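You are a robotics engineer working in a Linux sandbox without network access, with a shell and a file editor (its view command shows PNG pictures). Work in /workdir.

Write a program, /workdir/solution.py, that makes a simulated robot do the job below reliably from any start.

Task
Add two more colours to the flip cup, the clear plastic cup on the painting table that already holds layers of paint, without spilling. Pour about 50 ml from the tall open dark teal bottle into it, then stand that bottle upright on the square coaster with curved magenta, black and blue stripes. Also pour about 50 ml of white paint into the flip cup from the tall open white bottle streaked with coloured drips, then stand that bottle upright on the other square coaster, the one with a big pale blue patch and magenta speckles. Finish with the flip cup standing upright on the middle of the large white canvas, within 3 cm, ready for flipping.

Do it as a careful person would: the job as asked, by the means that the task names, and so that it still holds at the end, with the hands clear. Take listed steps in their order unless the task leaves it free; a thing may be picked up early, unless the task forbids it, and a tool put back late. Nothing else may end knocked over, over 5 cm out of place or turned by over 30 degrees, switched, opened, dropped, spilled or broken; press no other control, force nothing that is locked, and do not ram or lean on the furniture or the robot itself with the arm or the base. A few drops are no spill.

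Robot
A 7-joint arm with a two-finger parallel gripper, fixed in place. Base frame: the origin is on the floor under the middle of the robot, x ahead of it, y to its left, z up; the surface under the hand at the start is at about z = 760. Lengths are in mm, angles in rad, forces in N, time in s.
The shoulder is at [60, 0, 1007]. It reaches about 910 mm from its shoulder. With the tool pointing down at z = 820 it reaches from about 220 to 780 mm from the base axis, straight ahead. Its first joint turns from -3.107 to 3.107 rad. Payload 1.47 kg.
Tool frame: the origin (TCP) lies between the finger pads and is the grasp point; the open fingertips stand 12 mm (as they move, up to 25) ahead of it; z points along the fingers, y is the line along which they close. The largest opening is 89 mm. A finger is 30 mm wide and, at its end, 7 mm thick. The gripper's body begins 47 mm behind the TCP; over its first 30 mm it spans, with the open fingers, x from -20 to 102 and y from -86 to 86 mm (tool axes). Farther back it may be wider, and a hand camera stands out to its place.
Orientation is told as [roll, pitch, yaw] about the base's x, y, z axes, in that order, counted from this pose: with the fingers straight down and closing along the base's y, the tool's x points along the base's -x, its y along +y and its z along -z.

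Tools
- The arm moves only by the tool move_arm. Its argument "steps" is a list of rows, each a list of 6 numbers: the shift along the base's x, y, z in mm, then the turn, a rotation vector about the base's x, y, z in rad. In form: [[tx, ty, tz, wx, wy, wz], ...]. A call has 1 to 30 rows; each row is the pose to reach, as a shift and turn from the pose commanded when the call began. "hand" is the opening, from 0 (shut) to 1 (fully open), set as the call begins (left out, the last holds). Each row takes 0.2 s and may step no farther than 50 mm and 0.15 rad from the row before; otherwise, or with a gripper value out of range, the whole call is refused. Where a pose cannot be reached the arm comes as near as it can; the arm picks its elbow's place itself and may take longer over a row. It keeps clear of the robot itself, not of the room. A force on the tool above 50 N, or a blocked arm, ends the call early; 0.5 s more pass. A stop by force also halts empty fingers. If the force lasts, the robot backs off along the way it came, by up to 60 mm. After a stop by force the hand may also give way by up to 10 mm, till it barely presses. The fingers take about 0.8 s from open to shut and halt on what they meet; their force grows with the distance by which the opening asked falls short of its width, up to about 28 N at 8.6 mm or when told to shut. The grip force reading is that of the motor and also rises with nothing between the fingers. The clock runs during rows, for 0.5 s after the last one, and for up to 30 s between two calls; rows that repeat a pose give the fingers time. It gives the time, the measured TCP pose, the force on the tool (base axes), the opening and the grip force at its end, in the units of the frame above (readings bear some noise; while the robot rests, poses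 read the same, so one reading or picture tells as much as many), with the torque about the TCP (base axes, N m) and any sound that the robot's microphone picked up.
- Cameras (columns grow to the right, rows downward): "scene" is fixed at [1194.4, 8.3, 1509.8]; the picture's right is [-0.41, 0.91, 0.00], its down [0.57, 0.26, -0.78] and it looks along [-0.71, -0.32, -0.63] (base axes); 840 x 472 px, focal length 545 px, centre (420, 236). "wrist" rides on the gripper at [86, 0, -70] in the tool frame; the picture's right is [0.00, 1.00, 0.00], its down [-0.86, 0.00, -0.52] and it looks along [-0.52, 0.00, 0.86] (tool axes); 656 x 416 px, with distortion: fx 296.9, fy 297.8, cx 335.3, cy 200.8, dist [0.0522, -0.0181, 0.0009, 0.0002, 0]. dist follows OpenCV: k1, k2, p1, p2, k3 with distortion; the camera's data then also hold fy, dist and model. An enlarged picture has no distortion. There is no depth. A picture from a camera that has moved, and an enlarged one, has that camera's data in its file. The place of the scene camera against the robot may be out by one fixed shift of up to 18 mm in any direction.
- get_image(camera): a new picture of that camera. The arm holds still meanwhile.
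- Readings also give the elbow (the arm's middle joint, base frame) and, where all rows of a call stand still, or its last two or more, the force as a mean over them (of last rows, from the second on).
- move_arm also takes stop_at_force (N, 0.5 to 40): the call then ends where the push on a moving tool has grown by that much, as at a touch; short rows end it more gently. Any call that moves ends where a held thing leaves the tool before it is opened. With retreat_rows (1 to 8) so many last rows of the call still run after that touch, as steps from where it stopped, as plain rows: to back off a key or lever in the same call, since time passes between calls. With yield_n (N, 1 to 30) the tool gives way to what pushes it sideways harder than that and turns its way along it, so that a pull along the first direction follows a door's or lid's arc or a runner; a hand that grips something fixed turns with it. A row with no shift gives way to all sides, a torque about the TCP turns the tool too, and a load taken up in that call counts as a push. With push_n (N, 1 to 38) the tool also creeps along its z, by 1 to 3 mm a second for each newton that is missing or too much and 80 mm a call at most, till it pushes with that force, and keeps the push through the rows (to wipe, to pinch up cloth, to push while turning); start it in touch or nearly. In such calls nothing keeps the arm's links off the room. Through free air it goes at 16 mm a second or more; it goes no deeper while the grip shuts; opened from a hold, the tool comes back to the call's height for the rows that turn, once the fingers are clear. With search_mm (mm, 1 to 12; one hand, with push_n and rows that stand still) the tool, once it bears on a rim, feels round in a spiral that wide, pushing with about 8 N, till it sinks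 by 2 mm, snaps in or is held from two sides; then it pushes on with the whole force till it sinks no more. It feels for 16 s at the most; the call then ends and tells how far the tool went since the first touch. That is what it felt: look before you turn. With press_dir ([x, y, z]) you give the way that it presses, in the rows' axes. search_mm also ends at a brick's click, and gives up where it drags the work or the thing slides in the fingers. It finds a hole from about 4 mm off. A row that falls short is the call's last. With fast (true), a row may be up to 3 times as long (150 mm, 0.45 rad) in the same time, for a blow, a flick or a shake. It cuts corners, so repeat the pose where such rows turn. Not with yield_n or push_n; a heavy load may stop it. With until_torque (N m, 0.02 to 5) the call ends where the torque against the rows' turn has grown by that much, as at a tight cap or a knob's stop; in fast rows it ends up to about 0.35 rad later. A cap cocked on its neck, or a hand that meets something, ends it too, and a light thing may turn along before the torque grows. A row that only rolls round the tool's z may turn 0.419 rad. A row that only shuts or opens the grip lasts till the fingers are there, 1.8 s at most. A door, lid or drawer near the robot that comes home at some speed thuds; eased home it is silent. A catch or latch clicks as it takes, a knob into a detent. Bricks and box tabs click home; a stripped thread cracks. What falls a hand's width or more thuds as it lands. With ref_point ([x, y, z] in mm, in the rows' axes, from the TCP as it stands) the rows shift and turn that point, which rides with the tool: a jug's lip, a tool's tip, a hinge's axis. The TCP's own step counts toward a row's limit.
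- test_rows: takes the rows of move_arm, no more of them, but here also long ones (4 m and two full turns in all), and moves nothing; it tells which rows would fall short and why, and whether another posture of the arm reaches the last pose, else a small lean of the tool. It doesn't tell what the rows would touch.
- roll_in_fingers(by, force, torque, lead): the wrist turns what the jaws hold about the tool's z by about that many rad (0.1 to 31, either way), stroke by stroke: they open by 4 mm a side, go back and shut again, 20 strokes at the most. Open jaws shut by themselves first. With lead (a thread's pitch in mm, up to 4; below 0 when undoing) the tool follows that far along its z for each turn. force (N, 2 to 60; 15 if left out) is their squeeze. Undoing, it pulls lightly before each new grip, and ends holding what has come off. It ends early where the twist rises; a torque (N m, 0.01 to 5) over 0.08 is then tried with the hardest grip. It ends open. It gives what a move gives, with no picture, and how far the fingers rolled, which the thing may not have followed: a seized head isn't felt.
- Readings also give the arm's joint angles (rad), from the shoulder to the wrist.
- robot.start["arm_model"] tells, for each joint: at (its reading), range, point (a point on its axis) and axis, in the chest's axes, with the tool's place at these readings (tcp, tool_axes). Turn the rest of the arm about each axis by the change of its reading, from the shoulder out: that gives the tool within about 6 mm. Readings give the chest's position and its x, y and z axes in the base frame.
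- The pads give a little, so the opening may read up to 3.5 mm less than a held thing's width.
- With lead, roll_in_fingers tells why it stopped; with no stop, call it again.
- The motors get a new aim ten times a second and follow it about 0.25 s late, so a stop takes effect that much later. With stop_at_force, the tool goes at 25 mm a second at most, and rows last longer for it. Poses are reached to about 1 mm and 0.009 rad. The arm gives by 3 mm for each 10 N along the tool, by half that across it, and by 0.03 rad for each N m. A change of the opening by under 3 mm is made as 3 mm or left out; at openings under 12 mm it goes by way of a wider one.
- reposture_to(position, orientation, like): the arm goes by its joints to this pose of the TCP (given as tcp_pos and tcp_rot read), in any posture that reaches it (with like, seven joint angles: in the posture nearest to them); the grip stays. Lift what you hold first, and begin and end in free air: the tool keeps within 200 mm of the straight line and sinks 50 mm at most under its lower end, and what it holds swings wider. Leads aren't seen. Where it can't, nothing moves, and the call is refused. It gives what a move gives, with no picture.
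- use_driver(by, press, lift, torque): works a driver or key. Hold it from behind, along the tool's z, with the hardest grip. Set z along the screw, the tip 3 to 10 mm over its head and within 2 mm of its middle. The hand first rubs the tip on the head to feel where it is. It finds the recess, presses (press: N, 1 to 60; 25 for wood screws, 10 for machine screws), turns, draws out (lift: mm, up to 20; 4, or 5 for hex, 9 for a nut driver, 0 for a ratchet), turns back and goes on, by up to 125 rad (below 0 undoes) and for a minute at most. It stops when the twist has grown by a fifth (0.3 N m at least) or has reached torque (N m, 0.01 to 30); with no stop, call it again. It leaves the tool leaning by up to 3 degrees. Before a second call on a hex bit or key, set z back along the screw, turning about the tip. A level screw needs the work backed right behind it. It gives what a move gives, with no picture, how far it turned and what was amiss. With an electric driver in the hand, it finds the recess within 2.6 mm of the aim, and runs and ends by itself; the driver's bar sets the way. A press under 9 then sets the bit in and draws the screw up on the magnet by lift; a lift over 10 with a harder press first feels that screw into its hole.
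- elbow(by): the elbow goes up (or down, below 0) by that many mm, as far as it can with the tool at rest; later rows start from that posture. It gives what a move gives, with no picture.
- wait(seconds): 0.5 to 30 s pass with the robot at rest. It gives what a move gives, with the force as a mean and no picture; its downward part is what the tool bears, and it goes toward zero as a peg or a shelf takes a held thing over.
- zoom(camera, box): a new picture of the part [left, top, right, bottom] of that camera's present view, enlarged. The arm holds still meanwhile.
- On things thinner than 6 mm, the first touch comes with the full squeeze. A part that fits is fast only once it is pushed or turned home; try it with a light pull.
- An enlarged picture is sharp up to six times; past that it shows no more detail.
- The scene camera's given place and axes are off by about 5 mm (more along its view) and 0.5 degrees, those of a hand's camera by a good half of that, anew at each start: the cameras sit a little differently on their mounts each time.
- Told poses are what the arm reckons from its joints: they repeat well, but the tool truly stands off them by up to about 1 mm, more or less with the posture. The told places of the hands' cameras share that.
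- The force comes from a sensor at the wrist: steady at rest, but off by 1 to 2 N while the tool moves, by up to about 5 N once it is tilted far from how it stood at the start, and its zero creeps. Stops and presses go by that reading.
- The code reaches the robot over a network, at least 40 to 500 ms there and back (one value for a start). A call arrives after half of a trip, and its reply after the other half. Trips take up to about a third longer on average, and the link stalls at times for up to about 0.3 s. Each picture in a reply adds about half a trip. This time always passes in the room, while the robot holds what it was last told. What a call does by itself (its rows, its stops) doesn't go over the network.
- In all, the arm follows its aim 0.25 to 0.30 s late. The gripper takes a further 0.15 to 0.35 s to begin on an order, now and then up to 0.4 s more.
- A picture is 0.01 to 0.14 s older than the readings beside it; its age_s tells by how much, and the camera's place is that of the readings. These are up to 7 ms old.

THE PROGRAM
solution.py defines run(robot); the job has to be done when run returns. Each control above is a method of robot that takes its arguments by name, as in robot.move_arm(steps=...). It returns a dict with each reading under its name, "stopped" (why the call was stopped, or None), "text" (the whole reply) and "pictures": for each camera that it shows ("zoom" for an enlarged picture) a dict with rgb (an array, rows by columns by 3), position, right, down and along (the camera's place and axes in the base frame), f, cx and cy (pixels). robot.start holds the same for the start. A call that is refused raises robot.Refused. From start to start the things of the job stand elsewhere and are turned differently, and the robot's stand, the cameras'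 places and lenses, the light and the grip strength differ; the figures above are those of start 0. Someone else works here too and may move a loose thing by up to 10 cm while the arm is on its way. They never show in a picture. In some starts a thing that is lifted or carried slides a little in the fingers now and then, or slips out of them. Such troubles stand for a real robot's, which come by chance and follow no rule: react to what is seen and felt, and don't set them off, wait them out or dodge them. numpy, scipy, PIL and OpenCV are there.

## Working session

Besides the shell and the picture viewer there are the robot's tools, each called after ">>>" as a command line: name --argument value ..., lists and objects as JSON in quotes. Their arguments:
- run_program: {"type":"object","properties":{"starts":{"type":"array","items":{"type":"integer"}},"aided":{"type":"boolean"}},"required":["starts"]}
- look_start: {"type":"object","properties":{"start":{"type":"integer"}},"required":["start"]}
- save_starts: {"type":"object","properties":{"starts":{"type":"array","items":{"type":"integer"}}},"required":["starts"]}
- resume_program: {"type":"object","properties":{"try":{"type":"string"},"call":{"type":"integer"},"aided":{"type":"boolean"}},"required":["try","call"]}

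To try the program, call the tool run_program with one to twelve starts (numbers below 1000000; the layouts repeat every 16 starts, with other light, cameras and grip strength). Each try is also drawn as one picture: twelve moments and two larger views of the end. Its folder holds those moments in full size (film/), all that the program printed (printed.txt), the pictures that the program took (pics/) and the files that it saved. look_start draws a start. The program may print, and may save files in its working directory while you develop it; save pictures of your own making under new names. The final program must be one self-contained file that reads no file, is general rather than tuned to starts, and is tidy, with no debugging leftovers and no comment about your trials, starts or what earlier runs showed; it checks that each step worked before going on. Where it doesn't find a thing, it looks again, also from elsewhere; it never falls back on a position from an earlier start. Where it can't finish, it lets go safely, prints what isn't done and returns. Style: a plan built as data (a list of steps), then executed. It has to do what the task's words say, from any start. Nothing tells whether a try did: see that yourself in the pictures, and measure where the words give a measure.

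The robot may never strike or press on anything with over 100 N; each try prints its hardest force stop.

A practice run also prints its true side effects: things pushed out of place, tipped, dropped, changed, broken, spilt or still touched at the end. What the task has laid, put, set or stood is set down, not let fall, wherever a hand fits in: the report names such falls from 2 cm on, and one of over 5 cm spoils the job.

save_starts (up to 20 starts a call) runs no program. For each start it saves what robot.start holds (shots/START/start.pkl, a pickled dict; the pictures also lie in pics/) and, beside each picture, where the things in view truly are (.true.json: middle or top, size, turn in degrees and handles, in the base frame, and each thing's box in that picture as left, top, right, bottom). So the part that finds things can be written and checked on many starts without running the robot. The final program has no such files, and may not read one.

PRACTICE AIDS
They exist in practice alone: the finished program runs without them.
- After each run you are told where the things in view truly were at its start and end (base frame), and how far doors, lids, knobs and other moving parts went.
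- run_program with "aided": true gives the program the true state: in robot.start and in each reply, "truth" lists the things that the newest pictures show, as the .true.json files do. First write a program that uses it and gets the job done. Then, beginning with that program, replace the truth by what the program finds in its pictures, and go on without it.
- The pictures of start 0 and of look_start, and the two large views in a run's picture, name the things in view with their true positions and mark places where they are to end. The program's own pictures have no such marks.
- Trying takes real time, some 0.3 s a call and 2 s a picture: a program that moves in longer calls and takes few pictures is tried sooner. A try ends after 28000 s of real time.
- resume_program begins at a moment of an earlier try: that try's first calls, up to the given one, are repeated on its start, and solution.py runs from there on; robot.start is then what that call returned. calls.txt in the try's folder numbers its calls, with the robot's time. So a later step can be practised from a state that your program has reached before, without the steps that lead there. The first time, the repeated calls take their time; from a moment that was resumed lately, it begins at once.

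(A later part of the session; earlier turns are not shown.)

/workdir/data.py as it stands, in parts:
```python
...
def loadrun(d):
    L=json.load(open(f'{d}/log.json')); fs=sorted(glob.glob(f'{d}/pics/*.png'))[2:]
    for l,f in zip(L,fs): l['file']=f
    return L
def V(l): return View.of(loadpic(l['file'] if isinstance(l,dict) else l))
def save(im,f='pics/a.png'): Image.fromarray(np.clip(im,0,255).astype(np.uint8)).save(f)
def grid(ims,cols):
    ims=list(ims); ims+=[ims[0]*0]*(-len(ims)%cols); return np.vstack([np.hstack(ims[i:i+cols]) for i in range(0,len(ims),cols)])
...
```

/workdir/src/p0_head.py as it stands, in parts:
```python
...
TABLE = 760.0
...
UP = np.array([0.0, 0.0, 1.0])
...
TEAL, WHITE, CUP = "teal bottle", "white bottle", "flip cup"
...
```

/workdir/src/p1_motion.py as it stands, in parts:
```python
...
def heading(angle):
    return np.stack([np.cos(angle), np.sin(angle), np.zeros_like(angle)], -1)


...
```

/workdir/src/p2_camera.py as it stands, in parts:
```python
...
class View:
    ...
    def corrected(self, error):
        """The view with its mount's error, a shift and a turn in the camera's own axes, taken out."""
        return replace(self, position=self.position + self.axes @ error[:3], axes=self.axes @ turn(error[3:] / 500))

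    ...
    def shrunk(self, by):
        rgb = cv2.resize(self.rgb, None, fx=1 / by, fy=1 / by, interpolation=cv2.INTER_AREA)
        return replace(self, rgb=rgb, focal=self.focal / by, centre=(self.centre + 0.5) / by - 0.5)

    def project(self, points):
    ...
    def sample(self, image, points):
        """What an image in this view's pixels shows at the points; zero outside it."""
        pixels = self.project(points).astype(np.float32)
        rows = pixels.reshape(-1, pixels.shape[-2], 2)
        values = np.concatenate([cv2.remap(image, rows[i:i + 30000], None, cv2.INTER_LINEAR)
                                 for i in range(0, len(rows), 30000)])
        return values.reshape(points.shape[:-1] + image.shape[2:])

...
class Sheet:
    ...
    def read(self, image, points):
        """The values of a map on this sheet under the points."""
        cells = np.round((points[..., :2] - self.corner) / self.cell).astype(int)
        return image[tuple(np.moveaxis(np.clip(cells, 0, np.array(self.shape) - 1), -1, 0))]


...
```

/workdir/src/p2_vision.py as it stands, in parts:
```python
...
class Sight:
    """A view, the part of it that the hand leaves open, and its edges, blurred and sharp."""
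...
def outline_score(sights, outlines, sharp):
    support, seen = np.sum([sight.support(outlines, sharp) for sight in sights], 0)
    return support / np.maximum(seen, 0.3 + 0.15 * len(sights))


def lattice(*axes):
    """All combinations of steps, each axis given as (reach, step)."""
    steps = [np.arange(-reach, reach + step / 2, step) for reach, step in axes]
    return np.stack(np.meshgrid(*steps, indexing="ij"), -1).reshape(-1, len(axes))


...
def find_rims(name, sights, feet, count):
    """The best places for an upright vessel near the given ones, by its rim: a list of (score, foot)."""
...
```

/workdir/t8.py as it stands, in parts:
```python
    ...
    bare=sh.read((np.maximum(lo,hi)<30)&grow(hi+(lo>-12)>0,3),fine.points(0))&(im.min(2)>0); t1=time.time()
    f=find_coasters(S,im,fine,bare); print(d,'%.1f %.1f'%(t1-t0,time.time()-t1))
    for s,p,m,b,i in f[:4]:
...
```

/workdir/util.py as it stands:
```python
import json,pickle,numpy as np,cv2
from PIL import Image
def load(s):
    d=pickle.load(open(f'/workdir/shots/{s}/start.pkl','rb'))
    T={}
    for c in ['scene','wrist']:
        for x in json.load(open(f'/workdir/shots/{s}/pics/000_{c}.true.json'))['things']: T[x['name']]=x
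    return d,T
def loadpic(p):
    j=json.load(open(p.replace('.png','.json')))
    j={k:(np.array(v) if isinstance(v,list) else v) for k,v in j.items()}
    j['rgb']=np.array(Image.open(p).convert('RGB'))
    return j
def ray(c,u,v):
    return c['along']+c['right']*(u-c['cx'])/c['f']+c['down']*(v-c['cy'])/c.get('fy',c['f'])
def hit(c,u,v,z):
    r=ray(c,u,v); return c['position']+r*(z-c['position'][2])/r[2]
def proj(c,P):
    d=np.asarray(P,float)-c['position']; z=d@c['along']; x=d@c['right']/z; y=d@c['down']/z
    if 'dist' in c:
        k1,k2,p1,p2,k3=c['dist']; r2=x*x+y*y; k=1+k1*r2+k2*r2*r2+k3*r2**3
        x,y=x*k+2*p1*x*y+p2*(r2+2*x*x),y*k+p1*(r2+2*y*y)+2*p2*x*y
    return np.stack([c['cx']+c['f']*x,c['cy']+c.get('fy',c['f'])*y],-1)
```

View /workdir/pics/a.png

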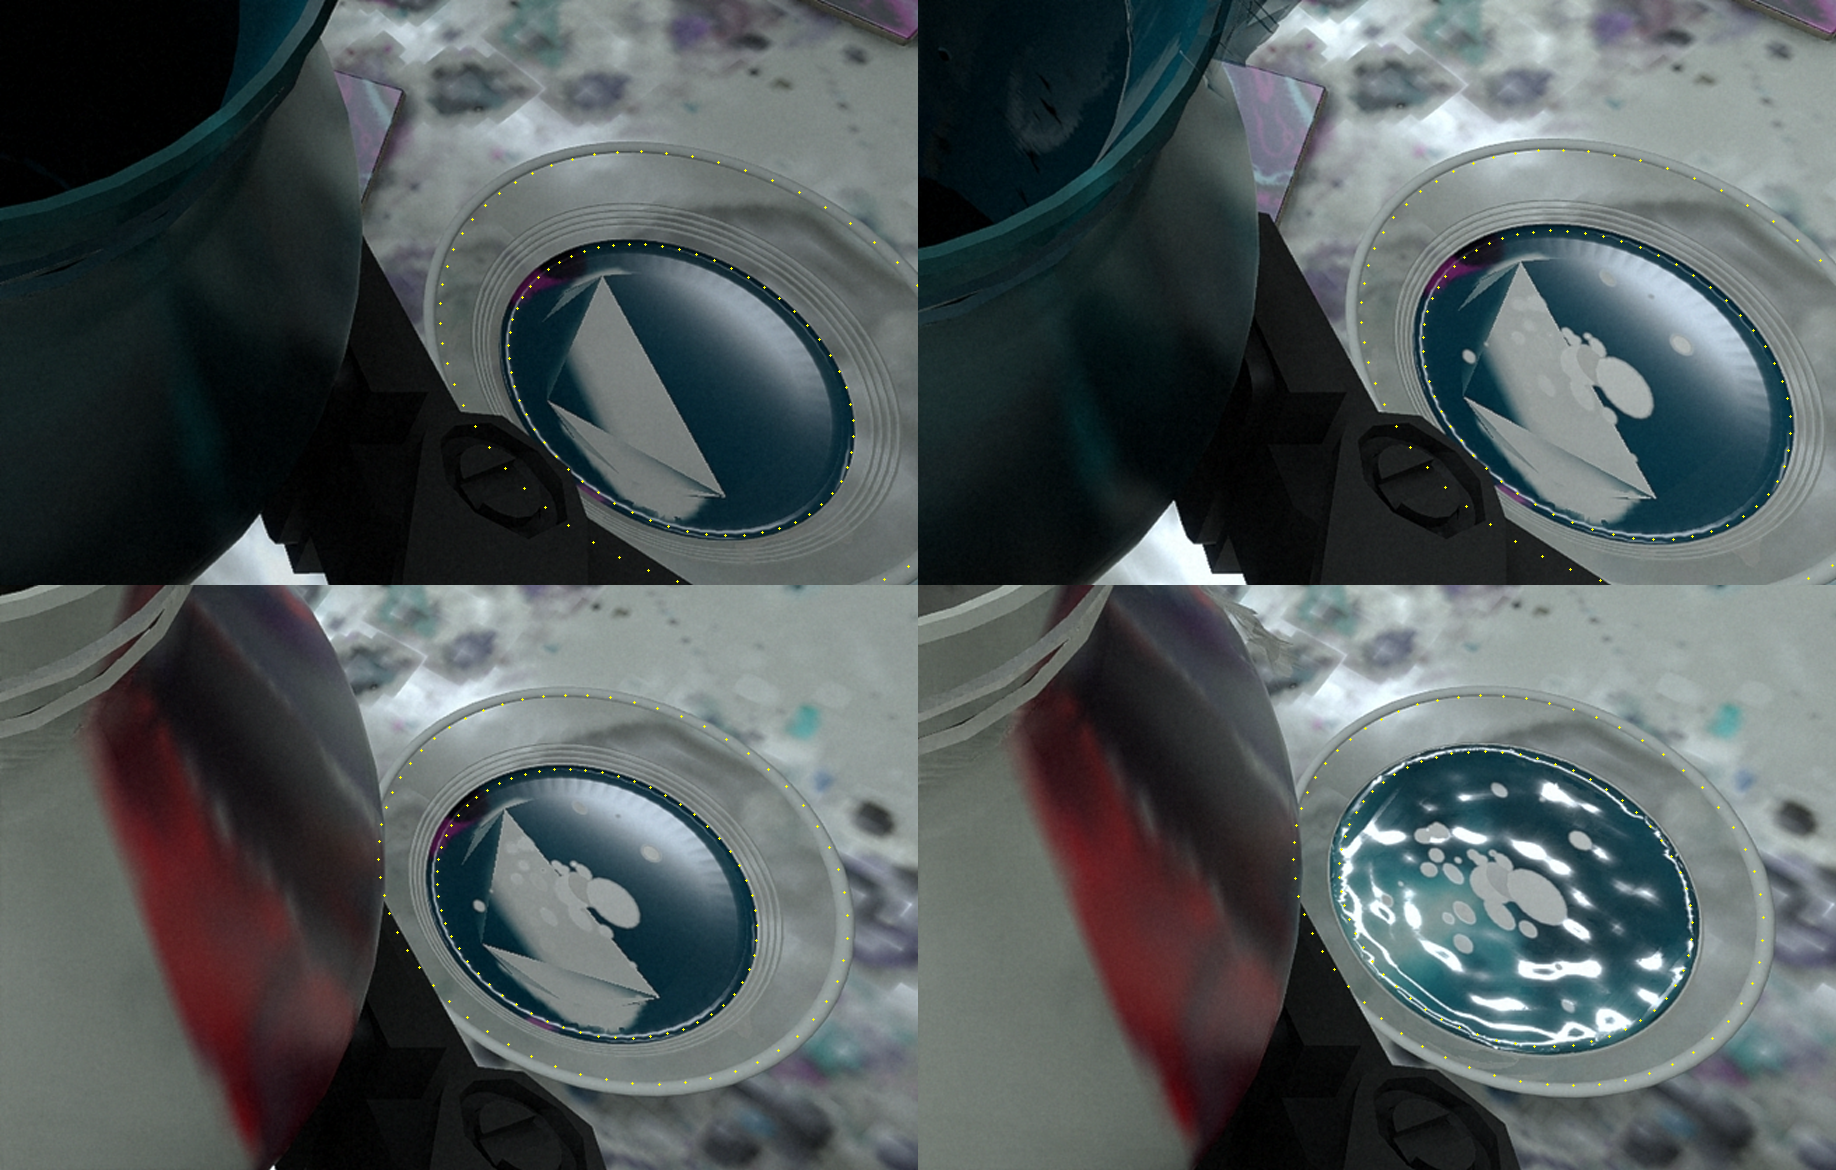

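```bash
cd /workdir; cat runs/009_start1/printed.txt | cut -c1-900; cat > t10.py <<'E'
exec(open('data.py').read())
OFF=np.vstack([np.zeros(6),np.random.default_rng(0).normal(size=(400,6))])
def climb(score,best,spread,rounds=10):
    for k in range(rounds):
        tries=best+OFF[:,:len(best)]*spread*0.7**k*(-1)**k; sc=score(tries); best=tries[sc.argmax()]
    return sc.max(),best
C2=heading(np.linspace(0,2*np.pi,120,endpoint=False))
def disc(v,p):
    im=np.log(v.rgb[...,0]+15); ring=lambda dr: v.sample(im,p[:,None,:3]+(p[:,3]+dr)[:,None,None]*C2)
    return np.clip(np.min([ring(.5),ring(1.2),ring(1.9)],0)-ring(-.5),0,.8).mean(1)
ims=[]
d='runs/009_start1'; L=loadrun(d); c=np.array([*L[20]['truth'][CUP]['centre'][:2],TABLE])
e,s,op=pickle.load(open(f'{d}/cal.pkl','rb')); sc0=V(f'{d}/pics/000_scene.png')
Z=[(L[i]['file'],c,h) for i,h in ((11,60),(41,71),(84,89))]+[(f'runs/007_start0/pics/{n}_zoom.png',np.array([513,-279,760.]),h) for n,h in (('022',60),('177',75),('344',112))]
for f,c,h in Z:
    v=V(f); S=Sight(v); Ss=Sight(v.shrunk(2)); foot=find_rims(CUP,[Ss],c+lattice((30,2),(30,2),(0,1)),3)[0][1]
    s1,b=climb(lambda p: sum(outline_score([S],p[:,None,:2]@np.eye(3)[:2]+foot+r*C2+122.5*UP,1) for r in (44.3,46.5)),np.zeros(2),np.ones(2)); foot=foot+(*b,0)
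    p=np.array([*foot[:2],TABLE+h,36+(h-60)*.08])+lattice((0,1),(0,1),(12,.5),(3,.25)); b=p[disc(v,p).argmax()]; s2,b=climb(lambda p: disc(v,p),b,np.array([0,0,.3,.2]))
    print(f[-25:],(foot-c)[:2],'%.2f'%s2,b[2]-TABLE,b[3]); im=v.rgb.copy()
    for q in np.vstack([v.project(b[:3]+b[3]*CIRCLE),v.project(foot+45.5*CIRCLE+122.5*UP)]): cv2.circle(im,tuple(np.round(q).astype(int)),1,(255,255,0),-1)
    u=int(v.project(foot+80*UP)[0]); u=np.clip(u,250,im.shape[1]-250); ims.append(cv2.resize(im[:460,u-250:u+250],(500,460)))
save(grid(ims,3))
E
python3 t10.py
```

```text
refused it found no way there; nothing moved
teal bottle weight 4.75 77.6 [15.93]
MOVED atcup 70.3 plastic riser [418.0, 342.0, 791.0] [444.0, 661.0, 791.0] 0 tcp [270.1, 591.1, 1195.5]
MOVED look 73.7 plastic riser [444.0, 661.0, 791.0] [418.0, 342.0, 791.0] 0 tcp [248.4, 551.8, 1065.5]
[ -3.65  -1.57 275.   110.  ]  1.42:-0.13,-0.13 1.44:-0.13,-0.10 1.46:-0.09,-0.09 1.48:-0.18,-0.17 1.50:-0.16,-0.17 1.51:-0.09,-0.07 1.52:-0.16,-0.17 1.53:-0.28,-0.23 1.54:-0.17,-0.16 1.55:0.01,0.08 1.56:0.31,0.38 0.62 back 0.71
MOVED way 147.8 clean stir stick [20.0, 704.0, 761.0] [-10.0, 708.0, 761.0] 0 tcp [173.3, 569.8, 1132.5]
MOVED over 151.0 plastic riser [418.0, 342.0, 791.0] [444.0, 661.0, 791.0] 0 tcp [146.8, 576.3, 951.2]
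down 15.600000000000023 lifts [275. 275. 275. 150.  32.]
MOVED left 161.4 plastic riser [444.0, 661.0, 791.0] [418.0, 342.0, 791.0] 0 tcp [246.9, 567.9, 1070.1]
MOVED left 161.4 clean stir stick [-10.0, 708.0, 761.0] [20.0, 704.0, 761.0] 0 tcp [246.9, 567.9, 1070.1]
MOVED before 173.0 plastic riser [418.0, 342.0, 791.0] [444.0, 661.0, 791.0] 0 tcp [397.7, 285.4, 956.0]
white bottle weight 3.93 79.2 [12.82]
MOVED look 202.6 plastic riser [444.0, 661.0, 791.0] [418.0, 342.0, 791.0] 0 tcp [246.8, 557.5, 1066.3]
[  2.41  -1.4  275.   110.  ]  1.42:-0.02,-0.02 1.44:-0.10,-0.09 1.46:0.02,0.00 1.48:-0.01,-0.02 1.50:0.02,0.01 1.51:0.01,0.01 1.52:-0.16,-0.15 1.53:0.03,0.00 1.54:0.06,0.10 1.55:0.14,0.12 1.56:-0.01,0.01 1.57:-0.03,-0.08 1.58:-0.12,-0.13 1.59:-0.04,-0.06 1.60:-0.02,-0.01 1.61:-0.08,-0.08 1.62:-0.10,-0.12 1.63:-0.07,-0.07 1.64:-0.21,-0.21 1.65:-0.21,-0.21 1.66:-0.26,-0.31 1.67:-0.24,-0.22 1.68:-0.05,0.23 1.69:0.33,0.47 0.71 back 0.89
MOVED way 335.1 clean stir stick [20.0, 704.0, 761.0] [-10.0, 708.0, 761.0] 0 tcp [205.5, 752.1, 1079.9]
MOVED way 335.1 plastic riser [418.0, 342.0, 791.0] [444.0, 661.0, 791.0] 0 tcp [205.5, 752.1, 1079.9]
down 0.39999999999997726 lifts [275. 275. 275.  45.  32.]
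MOVED above 356.0 plastic riser [444.0, 661.0, 791.0] [418.0, 342.0, 791.0] 0 tcp [310.4, 547.4, 1069.9]
MOVED before 360.7 clean stir stick [-10.0, 708.0, 761.0] [20.0, 704.0, 761.0] 0 tcp [310.9, 546.2, 864.1]
MOVED near 362.9 clean stir stick [20.0, 704.0, 761.0] [-10.0, 708.0, 761.0] 0 tcp [300.7, 571.6, 851.2]
cup 79 78.4 0.0
cup 76 76.5 3.3
cup 73 74.9 8.6
cup 70 73.3 12.9
flip cup weight 4.54 72.8 [3.24]
MOVED way 391.3 plastic riser [418.0, 342.0, 791.0] [876.0, 682.0, 791.0] 0 tcp [590.5, 508.8, 977.6]
down 0.8999999999999773 lifts [ 20. 150. 150. 150. 104.]
MOVED left 405.6 plastic riser [876.0, 682.0, 791.0] [444.0, 661.0, 791.0] 0 tcp [652.0, 384.4, 1069.5]
_start1/pics/030_zoom.png [23.05  9.6 ] 0.20 63.921368841571166 34.59310249579175
_start1/pics/134_zoom.png [23.12  9.76] 0.27 72.29282996148754 37.8006768346448
_start1/pics/284_zoom.png [23.08  9.85] 0.22 89.32102090379647 40.072920104084815
_start0/pics/022_zoom.png [-34.75 -34.75] 0.00 48.0 33.0
_start0/pics/177_zoom.png [-34.75 -34.75] 0.00 63.0 34.2
_start0/pics/344_zoom.png [-34.75 -34.75] 0.00 100.0 37.16
```

View /workdir/pics/a.png

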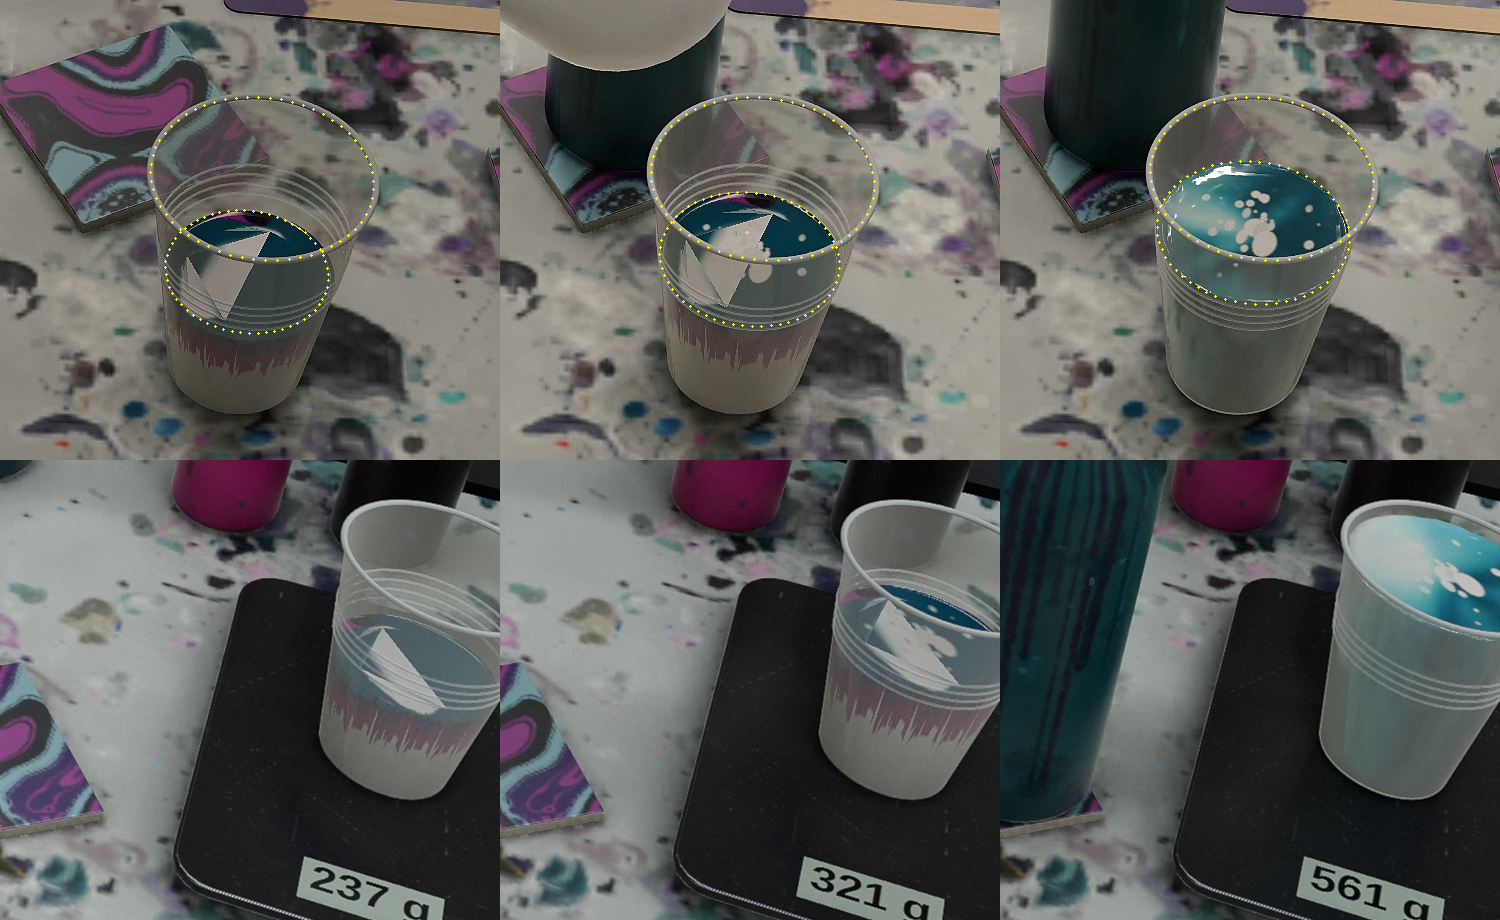

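```bash
cd /workdir; cat > t10.py <<'E'
exec(open('data.py').read())
OFF=np.vstack([np.zeros(6),np.random.default_rng(0).normal(size=(400,6))])
def climb(score,best,spread,rounds=10):
    for k in range(rounds):
        tries=best+OFF[:,:len(best)]*spread*0.7**k*(-1)**k; sc=score(tries); best=tries[sc.argmax()]
    return sc.max(),best
C2=heading(np.linspace(0,2*np.pi,120,endpoint=False)); rr=lambda h: 29+0.124*h; vol=lambda h: np.pi/3*h*(29**2+29*rr(h)+rr(h)**2)/1000
def disc(v,p,z0):
    im=np.log(v.rgb[...,0]+15); ring=lambda dr: v.sample(im,p[:,None,:3]+(rr(p[:,2]-z0)+dr)[:,None,None]*C2)
    return np.clip(np.min([ring(.5),ring(1.2),ring(1.9)],0)-ring(-.5),0,.8).mean(1)
ims=[]
d='runs/009_start1'; L=loadrun(d); c=np.array([*L[20]['truth'][CUP]['centre'][:2],TABLE])
e,s,op=pickle.load(open(f'{d}/cal.pkl','rb'))
Z=[(L[i]['file'],c,h) for i,h in ((11,60),(41,71),(84,89))]+[(f'runs/007_start0/pics/{n}_zoom.png',np.array([440,105,779.]),h) for n,h in (('022',60),('177',75),('344',112))]
for f,c,h in Z:
    v=V(f); S=Sight(v); Ss=Sight(v.shrunk(2)); foot=find_rims(CUP,[Ss],c+lattice((50,2),(50,2),(0,1)),3)[0][1]
    s1,b=climb(lambda p: sum(outline_score([S],p[:,None,:2]@np.eye(3)[:2]+foot+r*C2+122.5*UP,1) for r in (44.3,46.5)),np.zeros(2),np.ones(2)); foot=foot+(*b,0)
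    p=foot+h*UP+lattice((0,1),(0,1),(8,.1)); b=p[disc(v,p,c[2]).argmax()]; h=b[2]-c[2]
    print(f[-25:],(foot-c)[:2],'%.1f %.1f'%(h,vol(h))); im=v.rgb.copy()
    for q in np.vstack([v.project(b[:3]+rr(h)*CIRCLE),v.project(foot+45.5*CIRCLE+122.5*UP)]): cv2.circle(im,tuple(np.round(q).astype(int)),1,(255,255,0),-1)
    u=int(v.project(foot+80*UP)[0]); u=np.clip(u,200,im.shape[1]-200); ims.append(cv2.resize(im[:360,u-200:u+200],(600,540)))
save(grid(ims,3)); c=Z[0][1]
for i,l in enumerate(L):
    if l['tag']=='look':
        w=V(l); z=V(L[i+1]); R=w.axes.T@z.axes; wc=w.corrected(e); z=replace(z,position=wc.position,axes=wc.axes@R)
        for v in (wc,z):
            p=c+75*UP+lattice((4,.5),(4,.5),(30,1)); b=p[disc(v,p,TABLE).argmax()]; s2,b=climb(lambda p: disc(v,p,TABLE),b,np.array([.3,.3,1])); print(i,'%.2f'%s2,b-c,'%.1f'%vol(b[2]-TABLE))
    if l['tag'] in('before','near','around','after','above') and l.get('name')==CUP and 'wrist' in l['file']:
        v=V(l).corrected(e); c2=np.array(l['truth'][CUP]['centre'],float)-62*UP
        p=c2+75*UP+lattice((4,.5),(4,.5),(30,1)); b=p[disc(v,p,c2[2]).argmax()]; s2,b=climb(lambda p: disc(v,p,c2[2]),b,np.array([.3,.3,1])); print(i,l['tag'],'%.2f'%s2,b-c2,'%.1f'%vol(b[2]-c2[2]))
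E
python3 t10.py
```

```text
_start1/pics/030_zoom.png [23.05  9.6 ] 61.7 209.8
_start1/pics/134_zoom.png [23.12  9.76] 72.0 254.8
_start1/pics/284_zoom.png [23.08  9.85] 89.3 337.5
_start0/pics/022_zoom.png [ 12.4  -10.42] 62.1 211.5
_start0/pics/177_zoom.png [-1.69 -4.15] 70.5 248.1
_start0/pics/344_zoom.png [-0.63 -6.34] 104.9 420.1
20 0.57 [-0.49 -0.5  63.45] 217.2
20 0.70 [-0.35 -1.14 64.5 ] 221.7
34 0.54 [-0.54 -0.63 73.5 ] 261.6
34 0.70 [-0.57 -0.67 74.66] 266.9
50 0.74 [-0.41 -0.51 73.47] 261.5
50 0.76 [-0.8  -1.3  74.27] 265.2
77 0.40 [-0.59 -0.44 90.23] 342.2
77 0.64 [-0.71 -0.46 90.03] 341.2
85 above 0.23 [-1.53  3.74 76.  ] 273.1
87 before 0.33 [ 0.85  0.04 87.92] 330.6
88 near 0.40 [ 0.37 -1.1  89.37] 337.9
89 around 0.58 [ 0.23 -0.11 88.77] 334.8
95 after 0.39 [-0.34  3.78 85.07] 316.4
```

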